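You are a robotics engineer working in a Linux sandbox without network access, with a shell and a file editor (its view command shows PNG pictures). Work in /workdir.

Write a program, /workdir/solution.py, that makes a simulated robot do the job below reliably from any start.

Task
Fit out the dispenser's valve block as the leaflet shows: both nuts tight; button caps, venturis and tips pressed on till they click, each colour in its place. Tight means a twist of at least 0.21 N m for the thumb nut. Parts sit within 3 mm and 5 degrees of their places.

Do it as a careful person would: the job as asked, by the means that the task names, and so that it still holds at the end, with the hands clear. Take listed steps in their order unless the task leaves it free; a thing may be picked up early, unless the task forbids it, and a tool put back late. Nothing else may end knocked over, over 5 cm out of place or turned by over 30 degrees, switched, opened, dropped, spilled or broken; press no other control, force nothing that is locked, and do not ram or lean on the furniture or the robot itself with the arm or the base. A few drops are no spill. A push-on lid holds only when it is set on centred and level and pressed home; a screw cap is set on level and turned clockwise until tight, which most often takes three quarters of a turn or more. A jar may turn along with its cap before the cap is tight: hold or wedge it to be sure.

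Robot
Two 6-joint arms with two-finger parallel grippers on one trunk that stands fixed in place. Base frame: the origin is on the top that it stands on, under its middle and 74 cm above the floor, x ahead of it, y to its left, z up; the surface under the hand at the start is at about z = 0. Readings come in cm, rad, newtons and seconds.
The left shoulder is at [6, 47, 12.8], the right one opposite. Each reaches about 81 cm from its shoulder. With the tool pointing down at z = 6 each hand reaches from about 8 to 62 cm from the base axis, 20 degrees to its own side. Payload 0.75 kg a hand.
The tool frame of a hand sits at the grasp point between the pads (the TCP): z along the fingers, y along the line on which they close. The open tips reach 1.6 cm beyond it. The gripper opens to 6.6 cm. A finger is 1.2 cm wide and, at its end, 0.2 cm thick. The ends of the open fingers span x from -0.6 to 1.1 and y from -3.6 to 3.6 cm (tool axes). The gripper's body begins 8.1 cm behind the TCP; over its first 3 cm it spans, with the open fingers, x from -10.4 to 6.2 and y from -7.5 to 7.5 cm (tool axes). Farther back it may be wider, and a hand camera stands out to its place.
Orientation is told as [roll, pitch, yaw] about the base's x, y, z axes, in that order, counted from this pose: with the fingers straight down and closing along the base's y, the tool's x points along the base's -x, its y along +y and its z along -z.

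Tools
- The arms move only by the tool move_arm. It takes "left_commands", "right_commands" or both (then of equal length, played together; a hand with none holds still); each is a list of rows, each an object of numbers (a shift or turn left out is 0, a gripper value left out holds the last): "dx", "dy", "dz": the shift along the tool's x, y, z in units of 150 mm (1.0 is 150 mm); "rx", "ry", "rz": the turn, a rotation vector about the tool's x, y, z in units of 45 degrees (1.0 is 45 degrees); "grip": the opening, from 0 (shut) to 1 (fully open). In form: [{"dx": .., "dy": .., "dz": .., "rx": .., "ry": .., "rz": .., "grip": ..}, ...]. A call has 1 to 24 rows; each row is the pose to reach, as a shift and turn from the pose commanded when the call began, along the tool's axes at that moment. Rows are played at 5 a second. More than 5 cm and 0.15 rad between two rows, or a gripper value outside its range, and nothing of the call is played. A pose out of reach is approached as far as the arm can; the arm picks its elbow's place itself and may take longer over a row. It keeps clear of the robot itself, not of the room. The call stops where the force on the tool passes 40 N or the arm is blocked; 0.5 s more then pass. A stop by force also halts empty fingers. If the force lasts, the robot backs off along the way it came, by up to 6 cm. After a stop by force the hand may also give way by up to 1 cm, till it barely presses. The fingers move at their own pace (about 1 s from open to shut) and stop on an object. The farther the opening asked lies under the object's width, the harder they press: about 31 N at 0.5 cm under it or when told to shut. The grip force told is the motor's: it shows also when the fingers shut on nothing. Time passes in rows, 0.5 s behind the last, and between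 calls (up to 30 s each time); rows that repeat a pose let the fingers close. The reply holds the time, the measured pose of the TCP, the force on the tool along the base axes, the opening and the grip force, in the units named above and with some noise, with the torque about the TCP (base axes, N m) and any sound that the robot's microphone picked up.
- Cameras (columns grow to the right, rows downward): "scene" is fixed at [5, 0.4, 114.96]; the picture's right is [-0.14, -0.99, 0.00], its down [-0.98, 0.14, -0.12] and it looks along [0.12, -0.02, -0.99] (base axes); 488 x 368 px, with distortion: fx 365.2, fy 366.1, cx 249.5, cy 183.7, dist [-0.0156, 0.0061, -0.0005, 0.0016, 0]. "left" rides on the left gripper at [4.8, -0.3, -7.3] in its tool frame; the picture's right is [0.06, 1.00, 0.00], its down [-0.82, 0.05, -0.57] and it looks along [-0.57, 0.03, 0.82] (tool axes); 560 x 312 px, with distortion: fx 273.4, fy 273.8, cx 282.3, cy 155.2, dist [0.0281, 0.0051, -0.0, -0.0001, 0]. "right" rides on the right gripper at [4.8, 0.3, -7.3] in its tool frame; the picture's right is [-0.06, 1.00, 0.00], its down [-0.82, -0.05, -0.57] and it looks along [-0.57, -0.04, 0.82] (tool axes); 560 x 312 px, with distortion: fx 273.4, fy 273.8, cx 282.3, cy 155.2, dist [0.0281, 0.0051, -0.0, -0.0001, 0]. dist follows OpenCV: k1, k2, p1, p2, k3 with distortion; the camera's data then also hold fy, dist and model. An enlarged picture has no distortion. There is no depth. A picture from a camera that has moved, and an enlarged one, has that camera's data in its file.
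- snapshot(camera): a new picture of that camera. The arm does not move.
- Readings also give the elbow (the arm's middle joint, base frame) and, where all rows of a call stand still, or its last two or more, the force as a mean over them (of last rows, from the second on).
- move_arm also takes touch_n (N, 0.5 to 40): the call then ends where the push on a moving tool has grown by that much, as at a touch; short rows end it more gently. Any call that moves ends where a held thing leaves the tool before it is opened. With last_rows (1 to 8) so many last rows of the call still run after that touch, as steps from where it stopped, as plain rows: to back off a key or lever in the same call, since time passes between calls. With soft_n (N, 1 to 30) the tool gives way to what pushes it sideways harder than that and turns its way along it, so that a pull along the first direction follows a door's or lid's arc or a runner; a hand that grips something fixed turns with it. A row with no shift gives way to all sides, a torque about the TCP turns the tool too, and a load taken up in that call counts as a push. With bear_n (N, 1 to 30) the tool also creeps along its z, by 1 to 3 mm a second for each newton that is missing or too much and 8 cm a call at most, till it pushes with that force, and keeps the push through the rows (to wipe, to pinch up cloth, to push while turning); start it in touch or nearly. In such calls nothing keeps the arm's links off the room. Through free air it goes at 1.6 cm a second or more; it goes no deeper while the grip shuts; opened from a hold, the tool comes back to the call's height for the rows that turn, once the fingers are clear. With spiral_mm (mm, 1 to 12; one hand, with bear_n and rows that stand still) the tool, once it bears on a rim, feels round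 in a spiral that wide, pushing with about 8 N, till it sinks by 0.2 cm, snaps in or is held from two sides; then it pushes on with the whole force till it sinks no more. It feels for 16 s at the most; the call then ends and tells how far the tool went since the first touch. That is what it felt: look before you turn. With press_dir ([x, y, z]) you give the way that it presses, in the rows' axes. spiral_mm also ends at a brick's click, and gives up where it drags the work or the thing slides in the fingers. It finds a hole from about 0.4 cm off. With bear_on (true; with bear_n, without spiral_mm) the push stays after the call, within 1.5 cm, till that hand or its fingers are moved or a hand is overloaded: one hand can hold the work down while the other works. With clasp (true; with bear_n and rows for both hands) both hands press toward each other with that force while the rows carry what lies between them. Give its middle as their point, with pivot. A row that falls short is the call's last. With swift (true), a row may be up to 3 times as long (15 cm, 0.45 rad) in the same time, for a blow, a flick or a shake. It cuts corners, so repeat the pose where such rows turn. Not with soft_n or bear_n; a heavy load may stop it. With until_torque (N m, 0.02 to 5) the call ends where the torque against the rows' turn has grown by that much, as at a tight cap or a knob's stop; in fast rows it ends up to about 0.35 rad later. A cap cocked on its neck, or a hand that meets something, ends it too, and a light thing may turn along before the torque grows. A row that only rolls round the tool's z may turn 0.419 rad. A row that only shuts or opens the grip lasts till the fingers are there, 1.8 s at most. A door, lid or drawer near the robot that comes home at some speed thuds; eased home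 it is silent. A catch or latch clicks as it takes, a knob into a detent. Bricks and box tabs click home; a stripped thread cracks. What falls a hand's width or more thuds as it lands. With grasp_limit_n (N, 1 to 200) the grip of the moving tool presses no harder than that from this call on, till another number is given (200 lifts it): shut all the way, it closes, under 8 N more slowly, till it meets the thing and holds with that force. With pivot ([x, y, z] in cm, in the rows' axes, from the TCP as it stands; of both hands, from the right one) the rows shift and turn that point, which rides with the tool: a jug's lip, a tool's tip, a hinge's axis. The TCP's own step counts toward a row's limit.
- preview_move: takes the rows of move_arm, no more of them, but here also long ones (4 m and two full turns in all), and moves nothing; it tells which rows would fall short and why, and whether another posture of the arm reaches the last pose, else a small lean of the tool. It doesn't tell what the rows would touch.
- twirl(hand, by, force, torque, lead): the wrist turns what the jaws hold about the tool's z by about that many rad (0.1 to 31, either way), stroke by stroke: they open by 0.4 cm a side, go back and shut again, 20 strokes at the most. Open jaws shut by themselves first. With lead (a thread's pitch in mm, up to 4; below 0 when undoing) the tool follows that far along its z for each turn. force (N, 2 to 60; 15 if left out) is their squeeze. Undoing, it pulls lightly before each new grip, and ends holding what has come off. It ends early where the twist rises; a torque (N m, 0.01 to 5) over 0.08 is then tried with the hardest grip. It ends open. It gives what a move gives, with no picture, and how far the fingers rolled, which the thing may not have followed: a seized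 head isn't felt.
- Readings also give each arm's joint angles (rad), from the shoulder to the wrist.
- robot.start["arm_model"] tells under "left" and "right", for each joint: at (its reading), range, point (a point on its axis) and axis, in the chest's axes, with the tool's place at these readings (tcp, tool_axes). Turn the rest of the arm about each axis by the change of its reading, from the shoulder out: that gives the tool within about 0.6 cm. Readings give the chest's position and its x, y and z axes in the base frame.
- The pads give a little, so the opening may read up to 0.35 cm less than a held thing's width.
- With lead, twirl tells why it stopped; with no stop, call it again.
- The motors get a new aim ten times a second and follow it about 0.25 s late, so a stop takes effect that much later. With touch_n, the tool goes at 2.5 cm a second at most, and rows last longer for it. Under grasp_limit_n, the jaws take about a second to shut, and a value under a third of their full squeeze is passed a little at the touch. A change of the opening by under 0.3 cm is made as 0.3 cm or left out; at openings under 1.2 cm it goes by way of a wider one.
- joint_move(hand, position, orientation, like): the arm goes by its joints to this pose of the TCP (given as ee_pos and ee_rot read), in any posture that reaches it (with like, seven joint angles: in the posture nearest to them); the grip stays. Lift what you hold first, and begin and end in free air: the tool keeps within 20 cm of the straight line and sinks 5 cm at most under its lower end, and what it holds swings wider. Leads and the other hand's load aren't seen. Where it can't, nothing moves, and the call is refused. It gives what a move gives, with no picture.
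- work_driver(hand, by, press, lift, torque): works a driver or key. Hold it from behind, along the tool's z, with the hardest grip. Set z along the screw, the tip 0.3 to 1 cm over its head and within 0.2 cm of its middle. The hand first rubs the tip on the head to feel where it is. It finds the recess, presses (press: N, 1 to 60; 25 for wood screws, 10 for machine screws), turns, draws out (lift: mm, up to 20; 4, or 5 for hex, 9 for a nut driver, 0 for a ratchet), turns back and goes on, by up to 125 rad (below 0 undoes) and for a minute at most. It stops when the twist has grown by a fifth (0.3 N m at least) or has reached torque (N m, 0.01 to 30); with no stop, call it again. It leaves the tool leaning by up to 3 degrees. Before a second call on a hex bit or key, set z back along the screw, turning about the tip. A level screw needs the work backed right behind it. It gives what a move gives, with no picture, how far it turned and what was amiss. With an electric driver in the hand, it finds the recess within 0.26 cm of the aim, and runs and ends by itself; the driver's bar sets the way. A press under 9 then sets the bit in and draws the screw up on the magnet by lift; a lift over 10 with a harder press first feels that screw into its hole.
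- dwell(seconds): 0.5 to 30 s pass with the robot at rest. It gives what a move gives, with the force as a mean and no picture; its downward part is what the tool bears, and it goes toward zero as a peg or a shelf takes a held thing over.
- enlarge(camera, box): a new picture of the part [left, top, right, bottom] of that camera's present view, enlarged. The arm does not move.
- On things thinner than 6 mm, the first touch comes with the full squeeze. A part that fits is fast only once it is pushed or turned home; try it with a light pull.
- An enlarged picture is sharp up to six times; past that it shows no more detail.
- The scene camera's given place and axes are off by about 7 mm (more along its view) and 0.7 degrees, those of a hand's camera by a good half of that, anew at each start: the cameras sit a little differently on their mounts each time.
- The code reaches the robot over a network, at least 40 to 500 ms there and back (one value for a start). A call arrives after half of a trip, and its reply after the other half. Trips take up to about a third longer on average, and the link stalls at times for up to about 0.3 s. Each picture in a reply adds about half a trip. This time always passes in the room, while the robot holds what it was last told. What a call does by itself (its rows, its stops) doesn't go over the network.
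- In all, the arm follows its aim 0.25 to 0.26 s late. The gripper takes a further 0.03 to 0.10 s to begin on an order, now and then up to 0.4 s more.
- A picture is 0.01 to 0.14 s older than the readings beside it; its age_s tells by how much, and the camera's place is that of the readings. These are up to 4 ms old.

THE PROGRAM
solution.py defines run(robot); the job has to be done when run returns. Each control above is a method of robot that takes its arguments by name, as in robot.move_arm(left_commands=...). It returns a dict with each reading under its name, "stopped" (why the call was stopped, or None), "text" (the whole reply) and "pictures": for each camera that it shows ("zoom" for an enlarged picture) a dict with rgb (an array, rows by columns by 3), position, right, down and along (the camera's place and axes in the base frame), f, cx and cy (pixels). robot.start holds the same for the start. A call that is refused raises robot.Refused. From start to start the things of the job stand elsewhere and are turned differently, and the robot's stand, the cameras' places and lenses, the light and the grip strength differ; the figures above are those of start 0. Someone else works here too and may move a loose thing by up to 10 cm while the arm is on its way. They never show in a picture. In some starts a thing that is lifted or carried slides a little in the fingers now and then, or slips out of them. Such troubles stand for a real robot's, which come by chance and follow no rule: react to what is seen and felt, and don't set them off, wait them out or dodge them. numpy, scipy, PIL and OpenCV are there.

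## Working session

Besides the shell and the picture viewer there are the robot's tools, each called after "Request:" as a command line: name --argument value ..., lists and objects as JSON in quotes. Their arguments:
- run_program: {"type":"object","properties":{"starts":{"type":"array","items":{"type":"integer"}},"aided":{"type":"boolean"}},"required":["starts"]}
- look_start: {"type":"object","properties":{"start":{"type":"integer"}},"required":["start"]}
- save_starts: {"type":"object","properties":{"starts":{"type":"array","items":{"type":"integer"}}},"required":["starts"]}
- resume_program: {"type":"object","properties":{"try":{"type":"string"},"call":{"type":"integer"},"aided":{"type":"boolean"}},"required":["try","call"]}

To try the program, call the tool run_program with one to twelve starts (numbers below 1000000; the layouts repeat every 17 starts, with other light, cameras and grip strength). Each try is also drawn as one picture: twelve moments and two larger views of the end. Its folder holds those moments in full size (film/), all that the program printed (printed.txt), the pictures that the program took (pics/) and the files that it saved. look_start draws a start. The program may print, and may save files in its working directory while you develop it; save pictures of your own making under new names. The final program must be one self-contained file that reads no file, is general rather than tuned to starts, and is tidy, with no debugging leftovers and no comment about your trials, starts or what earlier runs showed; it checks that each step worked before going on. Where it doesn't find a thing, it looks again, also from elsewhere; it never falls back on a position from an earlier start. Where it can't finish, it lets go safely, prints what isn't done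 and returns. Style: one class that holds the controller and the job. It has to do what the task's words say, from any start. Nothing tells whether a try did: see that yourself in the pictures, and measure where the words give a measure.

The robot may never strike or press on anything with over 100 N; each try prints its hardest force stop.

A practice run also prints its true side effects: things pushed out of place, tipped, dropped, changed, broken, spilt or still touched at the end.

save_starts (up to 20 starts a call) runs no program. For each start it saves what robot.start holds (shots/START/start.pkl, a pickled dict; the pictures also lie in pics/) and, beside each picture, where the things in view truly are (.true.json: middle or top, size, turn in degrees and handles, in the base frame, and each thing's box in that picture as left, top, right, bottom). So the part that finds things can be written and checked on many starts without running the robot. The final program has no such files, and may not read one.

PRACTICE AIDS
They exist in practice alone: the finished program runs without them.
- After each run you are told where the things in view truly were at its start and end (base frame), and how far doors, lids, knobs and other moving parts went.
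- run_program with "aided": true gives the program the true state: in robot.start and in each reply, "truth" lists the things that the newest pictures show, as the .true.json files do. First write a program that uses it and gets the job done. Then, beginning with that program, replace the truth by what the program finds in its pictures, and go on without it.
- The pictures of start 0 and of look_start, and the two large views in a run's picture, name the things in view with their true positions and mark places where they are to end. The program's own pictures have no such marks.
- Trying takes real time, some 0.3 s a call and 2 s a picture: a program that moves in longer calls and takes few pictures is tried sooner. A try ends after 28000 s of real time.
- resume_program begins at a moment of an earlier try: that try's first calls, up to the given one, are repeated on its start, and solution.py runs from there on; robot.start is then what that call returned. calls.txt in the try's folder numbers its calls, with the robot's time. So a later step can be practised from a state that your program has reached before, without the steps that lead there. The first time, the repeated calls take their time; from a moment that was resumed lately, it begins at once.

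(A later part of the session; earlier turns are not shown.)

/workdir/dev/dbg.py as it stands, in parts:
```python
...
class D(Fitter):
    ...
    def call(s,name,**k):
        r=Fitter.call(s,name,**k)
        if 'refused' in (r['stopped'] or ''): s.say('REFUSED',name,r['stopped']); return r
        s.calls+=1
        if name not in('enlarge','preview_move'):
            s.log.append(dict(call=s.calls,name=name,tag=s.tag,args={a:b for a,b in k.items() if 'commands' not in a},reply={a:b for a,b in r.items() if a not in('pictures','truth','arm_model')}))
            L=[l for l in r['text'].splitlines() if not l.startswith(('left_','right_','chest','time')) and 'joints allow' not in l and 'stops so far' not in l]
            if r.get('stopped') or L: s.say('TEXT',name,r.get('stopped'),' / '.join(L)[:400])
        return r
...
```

```bash
cd /workdir && cat dev/brief.py | head -30; python dev/brief.py '047_*' 2>&1 | cut -c1-180 | head -100
```

```text
"""python dev/brief.py RUN... : anomalies of a run's log"""
import sys,re,glob
for pat in sys.argv[1:]:
  for d in sorted(glob.glob('/workdir/runs/'+pat)):
    L=open(d+'/log.txt').read().splitlines(); print('==',d.split('/')[-1]); n=dict(take=0,put=0,exam=0); last=''
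    for l in L:
        m=re.match(r'\[(\d+) (\d+)\] +(.*)',l)
        if not m: print(l[:200]); continue
        t=m[3]; show=False
        n['take']+=t.startswith('take'); n['put']+=t.startswith('put '); n['exam']+=t.startswith('EXAMINE')
        if t.startswith(('EXAMINE','PLAN')): last=t.split()[1].split('[')[0]
        if t.startswith('TEXT'): show='snap' not in t and 'None stops so far' not in t and not ('twirl None' in t or 'torque grew' in t)
        elif t.startswith(('SURVEY (','SEARCH','LOOK','DROPPED','SHIFT','SET ASIDE','REFUSED','Traceback','enter False','take loose','put held','put gone','NOTE')): show='route 5' not in t and t!='SURVEY () {}'
        elif t.startswith('STIR'): n['stir']=n.get('stir',0)+1
        elif t.startswith('identify False'): show=True
        elif t.startswith('PLAN'): show='NONE' in t
        elif t.startswith('STEP END'): show='False' in t
        elif t.startswith('surveyed'): show=n['take']==0 and '2 True 19' not in t
        elif t.startswith('learn'): show='False' in t
        elif t.startswith('END'): show=True; t=t[:14]+f" done {t.count('(')} {n}"
        elif t.startswith('revise'): show=n['exam']>0 and '- [] ' not in t
        elif t.startswith('in hand'):
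            v=re.findall(r'\[([^\]]*)\]',t); show=max(map(float,v[0].split(',')))<0.7 or max(abs(float(x)) for x in v[1].split())>0.3 or max(abs(float(x)) for x in v[2].split())>6
        elif t.startswith('on seat'): show=float(t.split()[2])<0.6
        elif t.startswith('let go'): show=max(abs(float(x)) for x in re.findall(r'\[([^\]]*)\]',t)[0].split(','))>24
        if show: print(m[1],last if not t.startswith(('PLAN','identify','revise','SHIFT','END','SURVEY','surveyed')) else '',re.sub(r'\s+',' ',t)[:170])
== 047_start104
229  revise - ['nut/black[37.5 5.5 0.8]^:0.73'] + []
329  SURVEY (32, 0.1) {}
988 tip/orange TEXT move_arm stopped in row 15 (right hand): the held thing left the tool; the commanded pose is now the measured one stopped in row 15 (right hand): the held thing
988 tip/orange NOTE travel failed right [14.33 13.44 4.02] [14.23 13.56 3.94]
988 tip/orange put held False [0.91] [ 35.41 -46.72 -0.75]
988 tip/orange LOOK FOR tip/orange[ 49.4 -32.7 0.7]L-59:0.82 [14.23 13.56 3.94] 1
988  SURVEY () {'place': array([14.23, 13.56, 3.94]), 'radius': 15}
1000 tip/orange LOOK end True
1064  END real 1145 done 19 {'take': 35, 'put': 16, 'exam': 20, 'stir': 3}
== 047_start105
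292  revise - ['nut/black[ 33.7 -30. 2.6]^:0.73'] + ['nut/black[ 33.1 -29. 0.8]^:0.78']
653  revise - ['venturi/black[15. 36.5 1.1]L30:0.83'] + ['venturi/black[15.2 36.4 1.1]L15:0.62']
860 tip/purple in hand [0.73, 0.85] [-0.4 0.01 0.24] [ 0.04 -2.17 0.07] w 1.38
990 tip/orange in hand [0.65, 0.67, 0.49, 0.64, 0.42, 0.35, 0.32, 0.56, 0.35, 0.55] [-0. 0.01 -0. ] [-0.51 -0.15 0.13] w 1.38
1002  END real 1101 done 19 {'take': 32, 'put': 13, 'exam': 19, 'stir': 4}
== 047_start106
267 nut/black TEXT move_arm stopped in row 6 (right hand): the held thing left the tool; the commanded pose is now the measured one stopped in row 6 (right hand): the held thing le
267 nut/black NOTE travel failed right [ 31.76 -21.02 11.66] [ 27.83 -39.46 13.68]
267 nut/black LOOK FOR nut/black[ 24.8 -43.3 0.8]^:0.85 [ 27.83 -39.46 13.68] 2
267  SURVEY () {'place': array([ 27.83, -39.46, 13.68]), 'radius': 15}
275 nut/black LOOK end True
628 venturi/black TEXT move_arm stopped in row 7 (left hand): the held thing left the tool; the commanded pose is now the measured one stopped in row 7 (left hand): the held thing 
628 venturi/black NOTE travel failed left [27.26 -3.21 9.72] [40.19 5.24 16.49]
628 venturi/black LOOK FOR venturi/black[43.9 4.2 2.8]^:0.81 [40.19 5.24 16.49] 4
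628  SURVEY () {'place': array([40.19, 5.24, 16.49]), 'radius': 15}
642 venturi/black LOOK end True
718 venturi/black in hand [0.48, 0.52, 0.52, 0.53, 0.53, 0.53, 0.53, 0.52, 0.53, 0.53] [0. 0. 0.] [ 0. -0. 0.] w 5.49
780  revise - ['venturi/black[37.6 -8.3 1.1]L120:0.70'] + ['strainer/pale[40.1 -1.4 1.3]^:0.70', 'venturi/black[37.4 -8.2 1.1]L105:0.68']
780  identify False strainer/pale[40.1 -1.4 1.3]^:0.70 [0. 0. 0.] [0.26, 0.2]
780 venturi/black LOOK FOR venturi/black[37.6 -8.3 1.1]L120:0.70 [37.01 -8.24 1.14] 4
780 venturi/black LOOK end True
830 venturi/black in hand [0.67, 0.68, 0.49, 0.57, 0.49, 0.59, 0.45, 0.54, 0.49, 0.65] [-0.01 0.05 -0. ] [-0.05 -0.1 0.01] w 2.13
926  identify False tip/teal[ 46.2 -34.1 0.8]L-60:0.87 [0. 0. 0.] [0.95, 0.7, 0.6]
1077  END real 1214 done 19 {'take': 37, 'put': 16, 'exam': 21, 'stir': 2}
== 047_start107
239 plate/slate in hand [0.49, 0.88] [0.33 0.07 0.41] [0.01 0.61 0.6 ] w 5.35
253 plate/slate enter False 2.38
269 plate/slate enter False 2.33
387 nut/black in hand [0.28, 0.41, 0.42, 0.41, 0.64, 0.43, 0.6, 0.41, 0.45, 0.34] [ 0.44 -0.03 0.13] [ 0.09 36.88 -0.15] w 2.48
387 nut/black put held False [0.34] [ 23.27 -23.46 1.8 ]
387  PLAN nut/black[ 37.3 -25.5 2.6]^:0.75 NONE 0.4s
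387 nut/black SET ASIDE
395  revise - ['nut/black[14.9 -2.1 1.5]^:0.75'] + ['nut/black[14.3 -2.1 0.8]^:0.82']
395 nut/black LOOK FOR nut/black[14.9 -2.1 1.5]^:0.75 [13.99 -1.96 1.48] 2
395 nut/black LOOK end True
614  revise - ['venturi/black[51.2 36.4 1.1]L-107:0.80'] + ['venturi/black[56.2 44.2 1.1]L-120:0.70']
614  identify False venturi/black[51.2 36.4 1.1]L-107:0.80 [0. 0. 0.] [0.04]
614 venturi/black LOOK FOR venturi/black[51.2 36.4 1.1]L-107:0.80 [51.2 36.36 1.14] 4
614 venturi/black LOOK end True
1033  END real 1114 done 19 {'take': 31, 'put': 12, 'exam': 21, 'stir': 13}
== 047_start108
1  TEXT move_arm None head pan, tilt: [-0.045, 1.075]
2  TEXT joint_move None head pan, tilt: [-0.045, 1.075]
3  TEXT move_arm None head pan, tilt: [-0.045, 1.075]
4  TEXT move_arm None head pan, tilt: [-0.045, 1.075]
5  TEXT joint_move None head pan, tilt: [-0.045, 1.075]
6  TEXT move_arm None head pan, tilt: [-0.045, 1.075]
8  TEXT move_arm None head pan, tilt: [-0.045, 1.075]
10  TEXT move_arm None head pan, tilt: [-0.045, 1.075]
12  TEXT move_arm None head pan, tilt: [-0.045, 1.075]
14  TEXT move_arm None head pan, tilt: [-0.045, 1.075]
16  TEXT move_arm None head pan, tilt: [-0.045, 1.075]
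17  TEXT move_arm None head pan, tilt: [-0.045, 1.075]
19  TEXT move_arm None head pan, tilt: [-0.045, 1.075]
21  TEXT move_arm None head pan, tilt: [-0.045, 1.075]
23  TEXT move_arm None head pan, tilt: [-0.045, 1.075]
25  TEXT move_arm None head pan, tilt: [-0.045, 1.075]
27  TEXT move_arm None head pan, tilt: [-0.045, 1.075]
29  TEXT move_arm None head pan, tilt: [-0.045, 1.075]
31  TEXT move_arm None head pan, tilt: [-0.045, 1.075]
32  TEXT move_arm None head pan, tilt: [-0.045, 1.075]
34  TEXT move_arm None head pan, tilt: [-0.045, 1.075]
36  TEXT move_arm None head pan, tilt: [-0.045, 1.075]
38  TEXT move_arm None head pan, tilt: [-0.045, 1.075]
40  TEXT move_arm None head pan, tilt: [-0.045, 1.075]
41  TEXT move_arm None head pan, tilt: [-0.045, 1.075]
43  TEXT move_arm None head pan, tilt: [-0.045, 1.075]
45  TEXT move_arm None head pan, tilt: [-0.045, 1.075]
47  TEXT move_arm None head pan, tilt: [-0.045, 1.075]
49  TEXT move_arm None head pan, tilt: [-0.045, 1.075]
51  TEXT move_arm None head pan, tilt: [-0.045, 1.075]
53  TEXT move_arm None head pan, tilt: [-0.045, 1.075]
55  TEXT move_arm None head pan, tilt: [-0.045, 1.075]
57  TEXT move_arm None head pan, tilt: [-0.045, 1.075]
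59  TEXT move_arm None head pan, tilt: [-0.045, 1.075]
61  TEXT move_arm None head pan, tilt: [-0.045, 1.075]
63  TEXT move_arm None head pan, tilt: [-0.045, 1.075]
65  TEXT move_arm None head pan, tilt: [-0.045, 1.075]
67  TEXT move_arm None head pan, tilt: [-0.045, 1.075]
69  TEXT move_arm None head pan, tilt: [-0.045, 1.075]
71  TEXT move_arm None head pan, tilt: [-0.045, 1.075]
73  TEXT move_arm None head pan, tilt: [-0.045, 1.075]
75  TEXT move_arm None head pan, tilt: [-0.045, 1.075]
77  TEXT move_arm None head pan, tilt: [-0.045, 1.075]
79  TEXT move_arm None head pan, tilt: [-0.045, 1.075]
81  TEXT move_arm None head pan, tilt: [-0.045, 1.075]
82  TEXT move_arm None head pan, tilt: [-0.045, 1.075]
84  TEXT move_arm None head pan, tilt: [-0.045, 1.075]
86  TEXT move_arm None head pan, tilt: [-0.045, 1.075]
```

```bash
cd /workdir && sed -i "s/'chest','time'/'chest','time','head'/" dev/dbg.py && python dev/brief.py '047_start10[89]' '047_start11*' 2>&1 | grep -v "None head pan, tilt: \[[-0-9., ]*\]$" | cut -c1-180 | head -100; grep -l "head pan" runs/*/log.txt
```

```text
== 047_start108
114  surveyed 2 True 20
319  revise - ['nut/black[ 21.8 -36.9 0.7]^:0.79'] + []
319  identify False nut/black[ 21.8 -36.9 0.7]^:0.79 [0. 0. 0.] [0.17, 0.1]
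319 nut/black LOOK FOR nut/black[ 21.8 -36.9 0.7]^:0.79 [ 21.76 -36.9 0.75] 2
319  SURVEY () {'place': array([ 21.76, -36.9 , 0.75]), 'radius': 15}
325 nut/black LOOK end True
713 venturi/black TEXT move_arm stopped in row 9 (left hand): the held thing left the tool; the commanded pose is now the measured one head pan, tilt: [-0.045, 1.075] / stopped in 
713 venturi/black NOTE travel failed left [40.33 14. 3.08] [40.35 13.86 3.09]
713 venturi/black put held False [0.92] [1.06 8.75 0. ]
713 venturi/black LOOK FOR venturi/black[41.1 22.8 1.1]L-96:0.75 [40.35 13.86 3.09] 4
713  SURVEY () {'place': array([40.35, 13.86, 3.09]), 'radius': 15}
714 venturi/black TEXT move_arm stopped in row 4 (left hand): the held thing left the tool; the commanded pose is now the measured one head pan, tilt: [-0.045, 1.075] / stopped in 
726  revise - ['strainer/pale[16.8 21.7 1.3]^:0.66'] + ['venturi/black[40. 14.2 1.1]L-90:0.83']
726 venturi/black LOOK end True
792 tip/teal TEXT move_arm stopped in row 22 (right hand): the held thing left the tool; the commanded pose is now the measured one head pan, tilt: [-0.045, 1.075] / stopped in row
792 tip/teal NOTE travel failed right [ 42. -16.63 3. ] [ 42.01 -16.59 3.04]
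792 tip/teal put held False [0.89] [ 0.96 -10.82 0. ]
792 tip/teal LOOK FOR tip/teal[ 43. -26.8 0.8]L15:0.89 [ 42.01 -16.59 3.04] 1
792  SURVEY () {'place': array([ 42.01, -16.59, 3.04]), 'radius': 15}
800 tip/teal LOOK end True
846  identify False venturi/black[ 31. -15.1 1.1]L75:0.53 [0. 0. 0.] [0.57, 0.5, 0.4]
942 tip/orange TEXT move_arm stopped in row 10 (right hand): the held thing left the tool; the commanded pose is now the measured one head pan, tilt: [-0.045, 1.075] / stopped in r
942 tip/orange NOTE travel failed right [38.2 13.24 3.91] [38.15 13.35 3.91]
942 tip/orange put held False [0.91] [ 0.01 -29.97 -0.75]
942 tip/orange LOOK FOR tip/orange[ 38. -16. 0.8]L-45:0.83 [38.15 13.35 3.91] 1
942  SURVEY () {'place': array([38.15, 13.35, 3.91]), 'radius': 15}
954 tip/orange LOOK end True
1020 tip/orange on seat 0.58 95 -0.06
1048 tip/purple TEXT move_arm stopped in row 6 (left hand): the held thing left the tool; the commanded pose is now the measured one head pan, tilt: [-0.045, 1.075] / stopped in ro
1048 tip/purple NOTE travel failed left [19.69 1.8 8.69] [17.73 22.43 15.43]
1048 tip/purple LOOK FOR tip/purple[15.9 30.1 1.5]^:0.81 [17.73 22.43 15.43] 1
1048  SURVEY () {'place': array([17.73, 22.43, 15.43]), 'radius': 15}
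1056 tip/purple LOOK end True
1122  END real 1253 done 19 {'take': 40, 'put': 20, 'exam': 24, 'stir': 3}
== 047_start109
1037  identify False venturi/black[35.5 -6.2 1.1]L75:0.46 [0. 0. 0.] [0.7, 0.6, 0.5]
1101  END real 1253 done 19 {'take': 36, 'put': 17, 'exam': 19, 'stir': 5}
== 047_start110
139  revise - ['strainer/pale[46.9 33. 1.4]^:0.88'] + ['strainer/pale[44.8 38.9 1.3]^:0.84']
139  identify False strainer/pale[46.9 33. 1.4]^:0.88 [0. 0. 0.] [0.07]
139 strainer/pale LOOK FOR strainer/pale[46.9 33. 1.4]^:0.88 [46.86 33.05 1.35] 4
139 strainer/pale LOOK end True
217  identify False strainer/pale[28.2 11.9 1.3]^:0.75 [0. 0. 0.] [0.48, 0.4, 0.3]
249  revise - ['strainer/pale[28.2 11.9 1.3]^:0.75'] + []
345 nut/black TEXT move_arm None right hand out of reach, approached as far as the arm can: row 9 (row 9: the arm would meet the robot's body; short by 0.5 cm and 0.052 rad)
345 nut/black NOTE travel failed right [ 21.02 -52.16 4.37] [ 20.99 -52.16 9.42]
345 nut/black take loose [] [0. 0. 0.] w 3.4 0.1 [0.3, -0.2, 2.1]
515  PLAN cap/blue[ 33.9 -42.9 0.9]^:0.75 NONE 0.6s
515  SHIFT tip/pink[ 39.2 -39.8 0.8]L-120:0.86
534  PLAN cap/blue[ 33.9 -42.9 0.9]^:0.75 NONE 0.6s
534  SHIFT tip/purple[ 37.4 -35.5 0.8]L165:0.92
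555  PLAN cap/blue[ 33.9 -42.9 0.9]^:0.75 NONE 0.6s
559 cap/blue NOTE SHOVE cap/blue[ 33.9 -42.9 0.9]^:0.75 True [-5.37 -1.91 0. ]
562  revise - ['cap/blue[ 28.5 -44.8 0.9]^:0.75'] + ['cap/blue[ 31.8 -43.9 2.7]^:0.75']
562  identify False cap/blue[ 28.5 -44.8 0.9]^:0.75 [0. 0. 0.] [0.26, 0.2, 0.1]
562 cap/blue LOOK FOR cap/blue[ 28.5 -44.8 0.9]^:0.75 [ 28.49 -44.77 0.88] 1
562 cap/blue LOOK end True
982  END real 1183 done 19 {'take': 33, 'put': 13, 'exam': 22, 'stir': 2}
== 047_start111
227  identify False venturi/black[36.9 -9.4 1.1]L90:0.67 [0. 0. 0.] [0.58, 0.5, 0.4]
278 nut/black enter False 1.19
690  identify False strainer/pale[29.4 14.7 1.3]^:0.70 [0. 0. 0.] [0.36, 0.3]
904 tip/teal in hand [0.4, 0.96] [ 0.03 -0.4 0.02] [ 0.19 0.14 -0.24] w 1.39
1002  END real 1259 done 19 {'take': 33, 'put': 14, 'exam': 19, 'stir': 6}
== 047_start112
722  revise - ['strainer/pale[23.5 35.3 1.3]^:0.73'] + []
828  identify False venturi/black[ 47.4 -34.7 1.1]L75:0.63 [0. 0. 0.] [0.41, 0.3]
832 tip/teal take loose [0.56] [0. 0. 0.] w 2.81 0.2 [0.0, 1.1, 0.3]
881  identify False strainer/pale[ 22.8 -26.3 1.2]L-30:0.60 [0. 0. 0.] [0.29, 0.2, 0.1]
892 tip/pink in hand [0.77, 0.77, 0.8, 0.82] [0.01 0.11 0.01] [-0.13 -7.42 0.48] w 1.38
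892 tip/pink put held False [0.82] [ 2.86 4.11 -0. ]
895 tip/pink in hand [0.79, 0.81, 0.85] [-0.05 0. -0.03] [-0.09 7.56 0.21] w 1.38
895 tip/pink put held False [0.85] [ 2.86 4.11 -0. ]
1005  END real 1274 done 19 {'take': 34, 'put': 16, 'exam': 20, 'stir': 4}
== 047_start113
220 strainer/pale TEXT move_arm stopped in row 8 (right hand): the held thing left the tool; the commanded pose is now the measured one heard: thud / stopped in row 8 (right hand):
220 strainer/pale NOTE travel failed right [ 33.76 -16.67 9.4 ] [ 25.92 -10.75 14.11]
220 strainer/pale LOOK FOR strainer/pale[14. -5.9 1.4]^:0.87 [ 25.92 -10.75 14.11] 4
220  SURVEY () {'place': array([ 25.92, -10.75, 14.11]), 'radius': 15}
231 strainer/pale LOOK end True
266 strainer/pale TEXT move_arm stopped in row 5 (right hand): the held thing left the tool; the commanded pose is now the measured one stopped in row 5 (right hand): the held thin
266 strainer/pale NOTE travel failed right [ 33.47 -16.82 9.44] [ 21.06 -31.61 14.2 ]
266 strainer/pale LOOK FOR strainer/pale[ 20.4 -29.9 1.2]L-43:0.76 [ 21.06 -31.61 14.2 ] 4
266  SURVEY () {'place': array([ 21.06, -31.61, 14.2 ]), 'radius': 15}
274 strainer/pale LOOK end True
422  revise - ['venturi/black[ 33.2 -24.8 1.1]L165:0.46'] + ['strainer/pale[ 26.3 -31.6 1.3]^:0.68']
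432 nut/black in hand [0.59, 0.87] [-0.21 0.02 0.44] [ 0.31 1.11 -0.05] w 2.49
432 nut/black put held False [0.87] [ 20.85 -33.33 0. ]
467 nut/black in hand [0.77, 0.96] [0.02 0.02 0.46] [ 0.02 0.5 -0.13] w 2.51
540 cap/blue in hand [0.67, 0.79, 0.72, 0.61, 0.55, 0.64, 0.47, 0.54, 0.37, 0.6] [-0.52 0.01 -0.19] [ 1.08 -4.5 0.3 ] w 2.44
543 cap/blue in hand [0.79, 0.81, 0.92] [-0.26 -0.02 0.33] [-0.41 12.4 -0.01] w 2.44
1035  END real 1199 done 19 {'take': 38, 'put': 18, 'exam': 21, 'stir': 1}
== 047_start114
107  surveyed 2 True 20
472  identify False venturi/black[ 36.6 -15.1 1.1]L105:0.49 [0. 0. 0.] [0.46, 0.4]
975 tip/orange take loose [0.12] [0. 0. 0.] w 2.94 0.1 [-0.3, 1.5, -0.6]
978  revise - ['tip/orange[43.3 8.1 0.8]L91:0.79'] + []
978  identify False tip/orange[43.3 8.1 0.8]L91:0.79 [0. 0. 0.] [0.08]
978 tip/orange LOOK FOR tip/orange[43.3 8.1 0.8]L91:0.79 [43.34 8.12 0.75] 1
runs/047_start108/log.txt
```

View /workdir/runs/047_start108/film.png

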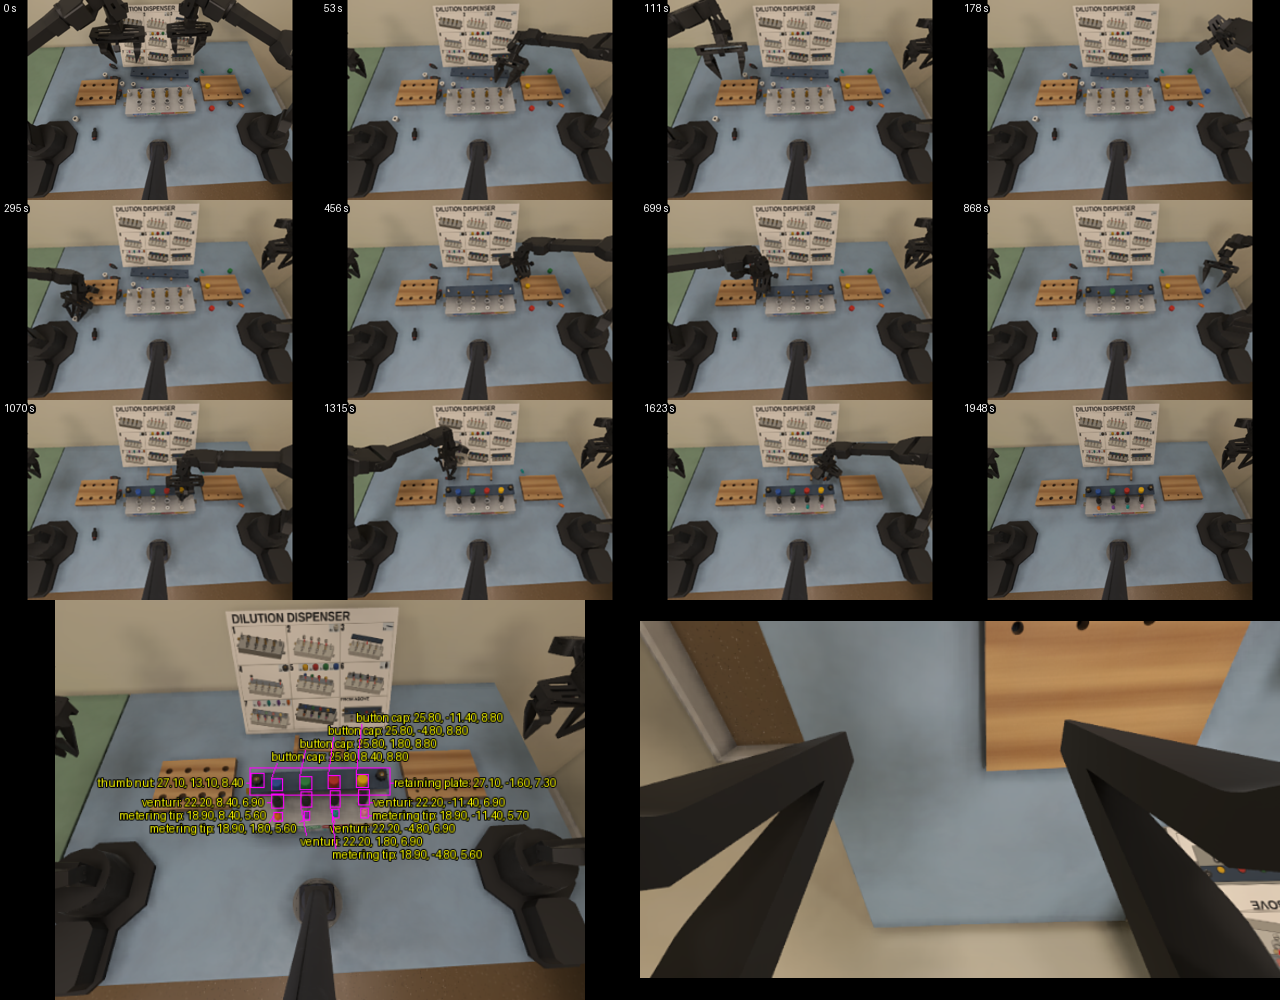

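```bash
cd /workdir && cat dev/parts/30_see.py
```

```text
    # ---------------------------------------------------------------- seeing

    def shoot(self, hand, box=(0, 0) + PICTURE):
        """An undistorted picture, with the readings that belong to it."""
        picture = self.call('enlarge', camera=hand, box=[float(v) for v in box])['pictures']['zoom']
        shot = SimpleNamespace(hand=hand, rgb=picture['rgb'], f=picture['f'], width=self.width(hand),
                               centre=np.array([picture['cx'], picture['cy']]),
                               reading=self.joints(hand) - self.offset[hand])
        return self.develop(shot)

    def zoom(self, hand, point, times=2.0):
        """An enlarged picture round a point."""
        camera = SimpleNamespace(camera=self.tool(hand) @ self.mount[hand], **self.lens[hand])
        half = np.array(PICTURE) / 2 / times
        centre = np.clip(project(camera, [point])[0], half, PICTURE - half)
        return self.shoot(hand, np.r_[centre - half, centre + half])

    def develop(self, shot):
        """Give a picture its true camera pose and mark the pixels that the fingers leave free."""
        shot.tool = forward(shot.hand, shot.reading + self.offset[shot.hand])
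        shot.camera = shot.tool @ self.mount[shot.hand]
        shot.tone = cv2.GaussianBlur(shot.rgb.astype(np.float32), (0, 0), 0.8)
        shot.free = self.past_fingers(shot)
        shot.grain = np.float16(cv2.GaussianBlur(grain(shot.tone) * shot.free[..., None], (0, 0), 1.5))
        return shot

    @staticmethod
    def past_fingers(shot):
        mask = np.ones(PICTURE[::-1], np.uint8)
        for side in (1, -1):
            corners = apply(shot.tool, finger(shot.width, side, np.array([1.63, -4.0, -4.8])))
            hull = cv2.convexHull(project(shot, corners).round().astype(np.int32))
            cv2.fillPoly(mask, [hull], 0)
            cv2.polylines(mask, [hull], True, 0, int(shot.f / 60) + 3)
        return mask > 0

    @staticmethod
    def edges(shot, form, frame, others=(), spacing=5):
        """The edge points of a shape that the picture should show: places, pixels and normals."""
        eye = shot.camera[:3, 3]
        local_eye = apply(inverse(frame), [eye])[0]
        local, ways = outline(form, local_eye, spacing * norm(local_eye) / shot.f)
        points = apply(frame, local)
        pixels = project(shot, points)
        seen = ((pixels > 3) & (pixels < np.subtract(PICTURE, 4))).all(1)
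        seen &= apply(inverse(shot.camera), points)[:, 2] > 2
        seen[seen] = shot.free[pixels[seen, 1].astype(int), pixels[seen, 0].astype(int)]
        for body, place in [(form, frame), *others]:
            back = inverse(place)
            seen[seen] = ~hidden(body, apply(back, points[seen]), apply(back, [eye])[0])
        along = project(shot, points[seen] + 0.01 * ways[seen] @ frame[:3, :3].T) - pixels[seen]
        normals = along[:, ::-1] * (1, -1) / (norm(along)[:, None] + 1e-12)
        return points[seen], pixels[seen], normals

    @staticmethod
    def nearest_edge(shot, pixels, normals, scale):
        """How far along each normal the likeliest edge lies, and how clear it is (0 to 1)."""
        reach = int(2 * scale) + 2
        steps = np.arange(-reach - 1, reach + 2)
        strip = 0
        for aside in (-1.5, 0, 1.5):
            at = (pixels + aside * normals[:, ::-1] * (1, -1))[:, None] + normals[:, None] * steps[:, None]
            strip = strip + cv2.remap(shot.tone, at.astype(np.float32), None, cv2.INTER_LINEAR,
                                      borderMode=cv2.BORDER_REPLICATE) / 3
        slope = norm(strip[:, 2:] - strip[:, :-2]) / (strip.mean((1, 2))[:, None] + 20)
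        before, here, after, steps = slope[:, :-2], slope[:, 1:-1], slope[:, 2:], steps[2:-2]
        merit = ((here > before) & (here >= after)) * here / (here + 0.15)
        pick = np.arange(len(slope)), (merit * np.exp(-(steps / scale) ** 2 / 2.9)).argmax(1)
        before, here, after = before[pick], here[pick], after[pick]
        offset = steps[pick[1]] + (before - after) / np.minimum(2 * (before - 2 * here + after), -1e-6)
        found = merit[pick] > 0
        return np.where(found, offset, 0), found * here ** 2 / (here ** 2 + 0.04 ** 2)

    def following(self, shots, form, frame, shifts, others=()):
        """How well the edges of a shape follow the run of those in the pictures, for each of these shifts."""
        total, count = np.zeros(len(shifts)), 12
        for shot in shots:
            points, _, normals = self.edges(shot, form, frame, others, 4)
            column, row = cell_of(project(shot, (points + shifts[:, None]).reshape(-1, 3)))
            angle = 2 * np.arctan2(normals[:, 1], normals[:, 0])
            wanted = np.c_[np.cos(angle), np.sin(angle)].ravel()
            total += shot.grain[row, column].reshape(len(shifts), len(wanted)) @ wanted
            count += len(points)
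        return total / count

    def slide(self, shots, form, frame, axes, reach, others=()):
        """A shape shifted along the x and y of `axes`, up to `reach` each, to where it best fits the pictures."""
        shifts = grid(*reach, 0.07) @ axes[:3, :3].T
        gain = self.following(shots, form, frame, shifts, others) - 0.03 * norm(shifts)
        return pose(shifts[gain.argmax()]) @ frame

    def fit(self, shots, form, frame, spread, axes=None, scales=(5, 3.5, 2.5, 1.7, 1.2, 1), others=()):
        """Move a shape till its edges lie on those of the pictures.  `spread` tells how far it may
        shift along and turn about `axes`; the score is the share of its edges that were found."""
        axes = pose(frame[:3, 3]) if axes is None else axes
        state, prior = np.zeros(6), np.diag(1 / np.square(spread))
        result = SimpleNamespace(frame=frame, score=0.0, count=0, information=prior)
        for scale in scales:
            rows = []
            for shot in shots:
                points, pixels, normals = self.edges(shot, form, result.frame, others)
                if len(points):
                    seen = apply(inverse(shot.camera), points)
                    pull = np.c_[normals, -(normals * seen[:, :2]).sum(1) / seen[:, 2]]
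                    pull = pull * shot.f / seen[:, 2:] @ shot.camera[:3, :3].T @ axes[:3, :3]
                    lever = apply(inverse(axes), points) - state[:3]
                    rows.append(np.c_[pull, np.cross(lever, pull),
                                      np.transpose(self.nearest_edge(shot, pixels, normals, scale))])
            if sum(map(len, rows)) < 12:
                return result
            slopes, offsets, clear = np.split(np.vstack(rows), [6, 7], axis=1)
            step = np.zeros(6)
            for _ in range(6):
                misses = offsets - slopes @ step[:, None]
                weighted = slopes * clear / (1 + (2 * misses / scale) ** 2) ** 2 / scale ** 2
                information = weighted.T @ slopes + prior
                step = np.linalg.solve(information, weighted.T @ offsets[:, 0] - prior @ state)
            state = twist(pose(state[:3] + step[:3], step[3:]) @ pose(turn=state[3:]))
            result = SimpleNamespace(frame=axes @ pose(state[:3], state[3:]) @ inverse(axes) @ frame,
                                     score=np.mean(clear * (np.abs(misses) < scale)),
                                     count=len(slopes), information=information)
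        return result

    @staticmethod
    def from_above(shot, image, corner, size, cell, height):
        """Lay a picture onto a level grid (rows along y, columns along x); unseen cells are 0."""
        cells = pose((*corner, height)) @ np.diag([cell, cell, 1, 1])
        lens = np.array([[shot.f, 0, shot.centre[0]], [0, shot.f, shot.centre[1]], [0, 0, 1]])
        warp = lens @ (inverse(shot.camera) @ cells)[:3, [0, 1, 3]]
        flat = cv2.warpPerspective(np.float32(image), warp, size,
                                   flags=cv2.INTER_LINEAR | cv2.WARP_INVERSE_MAP)
        columns, rows = np.meshgrid(np.arange(size[0]), np.arange(size[1]))
        flat[warp[2, 0] * columns + warp[2, 1] * rows + warp[2, 2] < 2] = 0
        return flat

    def search(self, shots, form, guess, level, span, turns=(0,), rises=(0,)):
        """Likely poses of a large shape, up to `span` from a guess, by the run of its edges."""
        cell, half = 0.15, 150
        slack = int(span / cell)
        corner, size = guess[:2, 3] - (half + slack) * cell, (2 * (half + slack),) * 2
        field, views = 0, 0
        for shot in shots:
            free = self.from_above(shot, shot.free, corner, size, cell, level)
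            free = (cv2.erode(free, np.ones((5, 5))) > 0.99)[..., None]
            field = field + grain(self.from_above(shot, shot.tone, corner, size, cell, level)) * free
            views = views + free
        field = cv2.GaussianBlur(np.float32(field / np.maximum(views, 1)), (0, 0), 1.5)
        eye, found = shots[0].camera[:3, 3] if len(shots) == 1 else guess[:3, 3] + (0, 0, 1000), []
        for turn, rise in itertools.product(turns, rises):
            frame = lifted(guess, rise) @ spin(2, turn)
            local_eye = apply(inverse(frame), [eye])[0]
            local, ways = outline(form, local_eye, 0.4)
            seen = ~hidden(form, local, local_eye)
            flat = [eye[:2] + (points - eye)[:, :2] * (level - eye[2]) / (points - eye)[:, 2:]
                    for points in (apply(frame, local[seen] + k * ways[seen]) for k in (0, 0.01))]
            angle = 2 * np.arctan2(*(flat[1] - flat[0]).T[::-1])
            cells = np.clip(((flat[0] - guess[:2, 3]) / cell).round().astype(int) + half, 0, 2 * half - 1)
            pattern = np.zeros((2 * half, 2 * half, 2), np.float32)
            pattern[cells[:, 1], cells[:, 0]] = -np.c_[np.cos(angle), np.sin(angle)]
            match = cv2.matchTemplate(field, pattern, cv2.TM_CCORR)
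            for _ in range(3):
                _, best, _, at = cv2.minMaxLoc(match)
                found.append((best, pose((*(np.array(at) - slack) * cell, 0)) @ frame))
                cv2.circle(match, at, int(2 / cell), 0, -1)
        return [frame for _, frame in sorted(found, key=lambda item: -item[0])]

    # ---------------------------------------------------------------- calibration

    def find_block(self, shot, guess, span, turns=(0,), rises=(0,), tries=2):
        """The block's pose as this picture alone gives it."""
        guesses = self.search([shot], BLOCK, guess, BLOCK_HEIGHT + 1, span, turns, rises)[:tries]
        fits = [self.fit([shot], BLOCK, frame, (3, 3, 3, 0.1, 0.1, 0.1), scales=(6, 4, 3, 2, 1.5, 1, 1))
                for frame in guesses]
        return max(fits, key=lambda found: (found.score - 0.5) * found.count)

    def note(self, shot, found):
        """Keep a sighting of the block: its pose in the camera's frame and how sure that is."""
        lever = np.eye(6)
        lever[:3, 3:] = np.cross(np.eye(3), shot.camera[:3, 3] - found.frame[:3, 3]).T
        doubt = lever @ np.linalg.inv(found.information) @ lever.T * 2
        doubt += np.diag(np.square([0.03, 0.03, 0.03, 0.001, 0.001, 0.001]))
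        self.sightings.append((shot.hand, shot.reading, inverse(found.frame) @ shot.camera,
                               np.linalg.inv(np.linalg.cholesky(doubt))))

    def calibrate(self):
        """Joint offsets, camera mounts and the block's pose that explain all sightings best."""
        def unpack(x):
            return (pose((x[0], x[1], x[2]), (0, 0, x[3])), dict(zip(SIDE, x[4:16].reshape(2, 6))),
                    {hand: self.given[hand] @ pose(*part)
                     for hand, part in zip(SIDE, x[16:].reshape(2, 2, 3))})

        def misses(x):
            block, offset, mount = unpack(x)
            out = [(x - usual) / spread]
            for hand in {sighting[0] for sighting in self.sightings}:
                readings, seen, whiten = map(np.array, zip(*[
                    sighting[1:] for sighting in self.sightings if sighting[0] == hand]))
                seen, meant = block @ seen, forward(hand, readings + offset[hand]) @ mount[hand]
                miss = np.c_[(meant - seen)[:, :3, 3], twist(meant @ inverse(seen))[:, 3:]]
                miss = np.einsum('nij,nj->ni', whiten, miss)
                out.append((miss / (1 + (norm(miss)[:, None] / 6) ** 2) ** 0.25).ravel())
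            return np.concatenate(out)

        usual = np.r_[self.block[:2, 3], BLOCK_HEIGHT, twist(self.block)[5], np.zeros(24)]
        spread = np.r_[50, 50, 0.1, 1, [0.012, 0.012, 0.012, 0.04, 0.04, 0.04] * 2,
                       [0.4, 0.4, 0.4, 0.007, 0.007, 0.007] * 2]
        self.block, self.offset, self.mount = unpack(least_squares(misses, usual, x_scale=spread).x)

    def sight_block(self, hand, view, guess, *search, least=0.65):
        """Look for the block from a tool pose, and learn from what shows."""
        if view is None or not self.travel(hand, view.tool, exact=True):
            return None
        shot = self.shoot(hand)
        found = self.find_block(shot, guess, *search)
        return (shot, found) if found.score > least and found.count > 200 else None

    def locate_block(self):
        """Look over the middle of the table till the block shows."""
        for hand, place in (('right', (26, 0)), ('right', (18, -6)), ('left', (24, 8)),
                            ('right', (34, -10)), ('left', (34, 12))):
            self.make_way(hand)
            view = self.vantage(hand, np.array([*place, 4.0]), 32, lengthwise=(0, 1, 0))
            seen = self.sight_block(hand, view, pose((*place, BLOCK_HEIGHT)), 18,
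                                    np.arange(-0.42, 0.43, 0.06), (-1.2, 0, 1.2), 8)
            if seen:
                self.block = pose((*seen[1].frame[:2, 3], BLOCK_HEIGHT), (0, 0, twist(seen[1].frame)[5]))
                return True
        return False

    def learn(self, hand):
        """Look at the block from many sides, to learn where it is and how this arm truly stands."""
        side, count = SIDE[hand], 0
        self.make_way(hand)
        views = ((0, 31, 0, None), (0, 33, 0.2, 0), (4, 22, 0.25, -0.4), (6, 19, 0.3, -1), (6, 17, 0.4, -2),
                 (2, 18, 0.7, -1.4), (-4, 19, 0.6, -1.3), (8, 17, 0.7, -0.3), (9, 17, 0.4, 0.7),
                 (9, 18, 0.3, 2.0), (10, 17, 0.5, 3.1), (9, 15, 0.05, 0.5))
        for along, distance, slant, bearing in views:
            if count and distance > 30:
                continue
            point = apply(self.block, [(-2, along * side, 1)])[0]
            view = self.vantage(hand, point, distance, slant, bearing and bearing * side,
                                None if count else self.block[:3, 1])
            search = (((9, (-0.06, 0, 0.06), (-1.2, 0, 1.2), 8), (3, (-0.05, 0, 0.05), (-0.7, 0.7), 3), (2,))
                      [min(count, 1) + (count > 4)])
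            seen = self.sight_block(hand, view, self.block, *search)
            if seen:
                self.note(*seen)
                self.calibrate()
                self.balance(self.develop(seen[0]))
                count += 1
        return count >= 6

    def sweep(self, hand, cells, distance, slant):
        """Pictures from above that between them show these points of the table."""
        shots, left = [], np.ones(len(cells), bool)
        near = norm(cells[:, None] - cells[None]) < distance / 2.9
        while left.any():
            self.make_way(hand)
            way = norm(cells - self.tool(hand)[:3, 3])
            best = np.argmax(np.where(left, (near & left).sum(1) - 0.25 * way, -np.inf))
            view = self.vantage(hand, cells[near[best] & left].mean(0), distance, slant)
            left[best] = False
            if view and self.travel(hand, view.tool, True, OPEN):
                shots.append(self.shoot(hand))
                left &= ~self.shows(shots[-1], cells)
            else:
                left &= ~near[best]
        return shots

    def shows(self, shot, points):
        """Which of these points lie well inside a picture, seen steeply and past the block."""
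        eye = shot.camera[:3, 3]
        inside = cv2.erode(shot.free.astype(np.uint8), np.ones((31, 31)), borderValue=0)
        column, row = cell_of(project(shot, points))
        steep = norm((points - eye)[:, :2]) < 1.0 * eye[2]
        local = apply(inverse(self.block), np.vstack([points, eye]))
        return (inside[row, column] > 0) & steep & ~hidden(BLOCK, local[:-1], local[-1])

    def make_way(self, hand):
        """Take the other arm to its own side."""
        other = OTHER[hand]
        if norm(self.tool(other)[:3, 3] - PARK[other][:3, 3]) > 3:
            self.travel(other, PARK[other])
```

```bash
cd /workdir && cat dev/parts/40_find.py; ls shots | wc -l; python dev/brief.py '047_start11[45]' | cut -c1-170 | tail -22
```

```text
    # ---------------------------------------------------------------- finding the parts

    def balance(self, shot):
        """Take the block's top as grey, for this camera's colours."""
        spots = [(x, y, 0) for x in (-8, -5.3, -1.6, 4.4) for y in (-13, -6.6, 0, 6.6, 13)]
        column, row = cell_of(project(shot, apply(self.block, spots)))
        samples = shot.tone[row, column]
        self.greys[shot.hand] += list(samples[shot.free[row, column] & (samples.max(1) < 245)])

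    @staticmethod
    def scale(shot):
        """About how many pixels a centimetre on the table takes up."""
        return shot.f / shot.camera[2, 3]

    @staticmethod
    def covered(shot, solids):
        """The pixels that these obstacles take up."""
        groups = []
        for body in solids:
            points = np.maximum(surface(body), (-np.inf, -np.inf, 0))
            groups.append(project(shot, points[apply(inverse(shot.camera), points)[:, 2] > 1]))
        return fill(np.zeros(PICTURE[::-1], np.uint8), groups) > 0

    def against_ground(self, shot):
        """The pixels that look onto the table or a board, onto or near a board, and past the scenery;
        and each pixel's tone as a share of the ground's round it."""
        boards = [crate(frame, BOARD_BODY) for frame in self.boards]
        tops = [solid(lifted(body.frame, body.half[2]), body.half * (1, 1, 0)) for body in boards]
        scale, wood, sides = self.scale(shot), self.covered(shot, tops), self.covered(shot, boards)
        clear = shot.free & ~self.covered(shot, self.scenery() + bodies(self.those('loose', 'plate')))
        ratio, window = np.ones_like(shot.tone), (int(6 * scale),) * 2
        for region in (clear & ~sides, clear & wood):
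            if region.sum() > 50:
                usual = np.median(shot.tone[region], 0) + 1
                like = np.float32(region & (np.abs(np.log((shot.tone + 1) / usual)).max(2) < 0.35))
                ground = ((cv2.blur(shot.tone * like[..., None], window) + 0.05 * usual)
                          / (cv2.blur(like, window)[..., None] + 0.05))
                ratio[region] = (shot.tone / ground)[region]
        return SimpleNamespace(plain=clear & (wood | ~sides), wood=wood, clear=clear, ratio=ratio,
                               near_wood=cv2.dilate(np.uint8(sides), disc(0.35 * scale)) > 0)

    def colour_masks(self, shot, ground):
        """The pixels of each colour that the parts have."""
        grey = np.median([sample / sample.mean() for sample in self.greys[shot.hand]], 0)
        hue, saturation, value = cv2.split(cv2.cvtColor(np.float32(shot.tone / grey), cv2.COLOR_RGB2HSV))
        masks, scale, ratio = {}, self.scale(shot), ground.ratio
        for colour, (centre, spread, least, most) in HUES.items():
            off = np.abs((hue - centre + 180) % 360 - 180)
            core = (off < spread) & (saturation > least) & (saturation <= most) & (value * saturation > 12)
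            rim = (off < spread + 5) & (saturation > (0.4 if colour == 'blue' else 0.6 * least))
            rim &= ~(ground.near_wood & (np.abs(hue - 32) < 14)) & (value * saturation > 10)
            core = opened(core, 0.12 * scale)
            masks[colour] = core | cv2.dilate(core, disc(0.5 * scale)) & rim
        tint, drab = ratio[..., 0] / (ratio[..., 2] + 1e-3), (saturation < 0.24) & ground.plain
        lit = drab & (ratio.max(2) > 1.2) & (ratio.min(2) > 0.9)
        shaded = drab & (ratio.max(2) > 0.6) & np.where(ground.wood, tint < 0.88, tint > 1.12)
        masks['pale'] = lit | cv2.dilate(opened(lit, 0.25 * scale), disc(1.7 * scale)) & shaded
        dark = np.where(ground.wood, ratio[..., 0] < 0.66, ratio[..., 2] / tint.clip(1, 1.3) ** 1.5 < 0.5)
        masks['black'] = dark & (value * saturation < 0.3 * value + 5) & ground.plain
        masks = {colour: opened(mask, 0.08 * scale) for colour, mask in masks.items()}
        rings = (np.abs((hue + 180) % 360 - 183) < 16) & (saturation > 0.2) & ground.plain
        masks['black'] |= cv2.dilate(masks['black'], disc(1.1 * scale)) & rings
        return masks

    def evidence(self, shot):
        """For each colour: 1 where a part of it shows, -1 where none does, 0 where none could."""
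        if not hasattr(shot, 'evidence'):
            shot.evidence, ground, scale = {}, self.against_ground(shot), self.scale(shot)
            for colour, mask in self.colour_masks(shot, ground).items():
                mask = cv2.morphologyEx(mask & ground.clear, cv2.MORPH_CLOSE, disc(0.2 * scale))
                for contour in cv2.findContours(mask, cv2.RETR_LIST, cv2.CHAIN_APPROX_SIMPLE)[0]:
                    if cv2.contourArea(contour) < 9 * scale ** 2:
                        cv2.fillPoly(mask, [contour], 1)
                shot.evidence[colour] = np.where(mask, np.int8(1), -np.int8(ground.plain))
        return shot.evidence

    def match(self, shot, part, frame, reach):
        """Slide a part's silhouette over the evidence by up to `reach` pixels.  Gives its pose, how
        well the picture agrees with it (up to 1), and the share of it that could show."""
        groups = hulls(shot, FACES[part.kind], frame)
        size = np.ptp(groups.reshape(-1, 2), axis=0)
        if size.max() > 600:
            return frame, 0.0, 0.0
        border = 0.12 * size.min() + 2
        low = np.floor(groups.min((0, 1)) - border - 1).astype(int)
        width, height = (size + 2 * border + 4).astype(int)
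        inside = fill(np.zeros((height, width), np.uint8), groups - low)
        around = cv2.dilate(inside, disc(border)) - inside
        patch = cv2.warpAffine(np.float32(self.evidence(shot)[part.colour]), np.c_[np.eye(2), reach - low],
                               (width + 2 * reach, height + 2 * reach))
        gain = cv2.matchTemplate(patch, np.float32(inside) - 0.3 * np.float32(around), cv2.TM_CCORR)
        column, row = cv2.minMaxLoc(gain)[3]
        patch = patch[row:row + height, column:column + width]
        hit, miss = ((patch == sign)[inside > 0].sum() for sign in (1, -1))
        spill, shown = (patch == 1)[around > 0].sum(), (hit + miss) / (inside.sum() + 1)
        centre = middle(part.kind, frame)
        pixel = project(shot, [centre])[0] + (column - reach, row - reach)
        frame = pose(on_level(shot, pixel, centre[2]) - centre) @ frame
        return frame, hit / (hit + miss + spill + 1) * self.marked(shot, part.kind, frame), shown

    @staticmethod
    def marked(shot, kind, frame):
        """1 if a venturi's red rings or a nut's brass bush show where they should, down to 0.5."""
        if kind not in MARKS:
            return 1.0
        points = np.vstack([circle(*ring) for ring in MARKS[kind]])
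        points = points[~hidden(FORMS[kind], points, apply(inverse(frame), [shot.camera[:3, 3]])[0])]
        column, row = cell_of(project(shot, apply(frame, points)))
        red, _, blue = shot.tone[row, column][shot.free[row, column]].T
        return 0.5 + min(np.mean(red > 1.3 * blue + 8), 0.5) if len(red) > 3 else 0.75

    def levels(self, place, doubt=0.7):
        """The heights of what may lie under a place."""
        gap = gaps(np.r_[place[:2], -0.5], [crate(frame, np.multiply(BOARD_BODY, (1, 1, 0)) + [[0, 0, -9], [0, 0, 9]])
                                            for frame in self.boards])
        return [0.0] * bool(gap > -doubt) + [BOARD_BODY[1][2]] * bool(gap < doubt)

    def explain(self, shot, part, pixel, reach):
        """The resting poses in which a part might explain a blob, each with its merit."""
        found = []
        for level in (0.0, BOARD_BODY[1][2]):
            place = on_level(shot, pixel, level + 1) - (0, 0, 1)
            if level in self.levels(place, 1.2):
                for stance in stances(part.kind):
                    frame, agreement, shown = self.match(shot, part, resting(part.kind, place, *stance), reach)
                    found.append((agreement * likelihood(part.kind, frame) * shown ** 0.3, frame))
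        return found

    def spot(self, shot, near=None, within=5.0):
        """The loose parts that a picture shows, if asked only those near a place."""
        found = []
        for colour, evidence in self.evidence(shot).items():
            _, _, stats, centres = cv2.connectedComponentsWithStats(np.uint8(evidence > 0))
            for (*_, width, height, area), pixel in zip(stats[1:], centres[1:]):
                place = on_level(shot, pixel, 1.0)
                ray = place - shot.camera[:3, 3]
                scale = shot.f / (ray @ shot.camera[:3, 2])
                if (not 1.0 < area / scale ** 2 < 45 or norm(ray[:2]) > -1.6 * ray[2] or not self.on_bench(place)
                        or near is not None and norm((place - near)[:2]) > within):
                    continue
                reach = int(max(0.6 * scale, (max(width, height) - 4 * scale) / 2))
                parts = [new_part(kind, colour) for kind in COLOURS if colour in COLOURS[kind]]
                for part in parts:
                    part.merit, part.frame = max(self.explain(shot, part, pixel, reach),
                                                 key=lambda item: item[0], default=(0, None))
                found.append(max(parts, key=lambda part: part.merit))
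        return [part for part in found if part.merit > 0.55]

    def on_bench(self, place):
        x, y, _ = apply(inverse(self.block), [place])[0]
        return place[0] > -4 and x < BENCH[0] - 2.5 and abs(y) < BENCH[1] - 2

    def gather(self, shots):
        """The loose parts that these pictures agree on, the surest first."""
        found = [part for shot in shots for part in self.spot(shot)]
        for part in found:
            votes = np.array([self.match(shot, part, part.frame, 3)[1:] for shot in shots
                              if norm((shot.camera - part.frame)[:2, 3]) < 1.6 * shot.camera[2, 3]] + [(0, 0)])
            part.merit = (votes[:, 0] @ votes[:, 1] ** 2 + 0.1 * part.merit) / (votes[:, 1] @ votes[:, 1] + 0.2)
            part.merit *= likelihood(part.kind, part.frame)
        kept = []
        for part in sorted(found, key=lambda part: -part.merit):
            if part.merit > 0.45 and not any(overlap(part, other) for other in kept):
                kept.append(part)
        return kept

    def find_large(self, shots, form, guess, level):
        """The pose of a board, the plate or the leaflet, looked for round a guess."""
        shots = [shot for shot in shots if self.shows(shot, apply(guess, np.outer((-12, 0, 12), (0, 1, 0)))).any()]
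        guesses = self.search(shots, form, guess, level, 12, np.arange(-0.4, 0.41, 0.04))[:4] if shots else []
        fits = [self.fit(shots, form, frame, (2, 2, 0.05, 0.003, 0.003, 0.1), scales=(5, 3.5, 2.5, 2))
                for frame in guesses]
        best = max(fits, key=lambda found: found.score, default=None)
        return best.frame if best and best.score > 0.7 and best.count > 80 else None

    def find_fixtures(self, shots):
        """Look in these pictures for whichever of the boards, the leaflet and the plate is not known."""
        def beside(*place):
            return self.block @ pose(np.subtract(place, (0, 0, BLOCK_HEIGHT)))

        for side in SIDE.values():
            guess = beside(5.6, 32.4 * side, 0)
            if all(norm(frame[:3, 3] - guess[:3, 3]) > 20 for frame in self.boards):
                frame = self.find_large(shots, BOARD, guess, BOARD_BODY[1][2])
                self.boards += [] if frame is None else [frame]
        if self.leaflet is None:
            self.leaflet = self.find_large(shots, LEAFLET, beside(23, 0, 0), 0)
        for level in (REST_HEIGHT, 0):
            if not self.those('loose', 'plate') + self.those('seated', 'plate'):
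                frame = self.find_large(shots, PLATE, beside(13.5, 0, level), level + LENGTH['plate'])
                self.parts += [] if frame is None else [new_part('plate', 'slate', frame, 1.0)]
                self.rests = frame if self.rests is None and level else self.rests

    def table_cells(self, hand):
        """Points all over this arm's half of the bench."""
        cells = np.array([(x, y * SIDE[hand], 1.0) for x in np.arange(0, 67, 3) for y in np.arange(0, 62, 3)])
        easel = crate(self.block, ((24, -20, -5), (60, 20, 0)))
        return cells[(gaps(cells, self.scenery() + [easel]) > 0.5) & [self.on_bench(cell) for cell in cells]]

    def survey(self, distance=32, slant=0.1, place=(0, 0), radius=np.inf):
        """Look over the bench, or the part of it round a place, for all that stands and lies there."""
        shots = []
        for hand in sorted(SIDE, key=lambda hand: -abs(self.tool(hand)[1, 3] - PARK[hand][1, 3])):
            cells = self.table_cells(hand)
            shots += self.sweep(hand, cells[norm(cells[:, :2] - place[:2]) < radius], distance, slant)
        self.find_fixtures(shots)
        self.revise(shots)

17
== 047_start114
107  surveyed 2 True 20
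472  identify False venturi/black[ 36.6 -15.1 1.1]L105:0.49 [0. 0. 0.] [0.46, 0.4]
975 tip/orange take loose [0.12] [0. 0. 0.] w 2.94 0.1 [-0.3, 1.5, -0.6]
978  revise - ['tip/orange[43.3 8.1 0.8]L91:0.79'] + []
978  identify False tip/orange[43.3 8.1 0.8]L91:0.79 [0. 0. 0.] [0.08]
978 tip/orange LOOK FOR tip/orange[43.3 8.1 0.8]L91:0.79 [43.34 8.12 0.75] 1
978  SURVEY () {'place': array([43.34, 8.12, 0.75]), 'radius': 15}
988 tip/orange LOOK end True
992  identify False venturi/black[44.7 22.3 1.1]L-75:0.59 [0. 0. 0.] [0.45, 0.3]
1054  END real 1133 done 19 {'take': 37, 'put': 17, 'exam': 21, 'stir': 7}
== 047_start115
363 nut/black take loose [0.93] [-0.07 -0.12 0. ] w 4.03 0.0 [1.0, -0.2, -1.5]
978  END real 1065 done 19 {'take': 32, 'put': 12, 'exam': 20, 'stir': 4}
```

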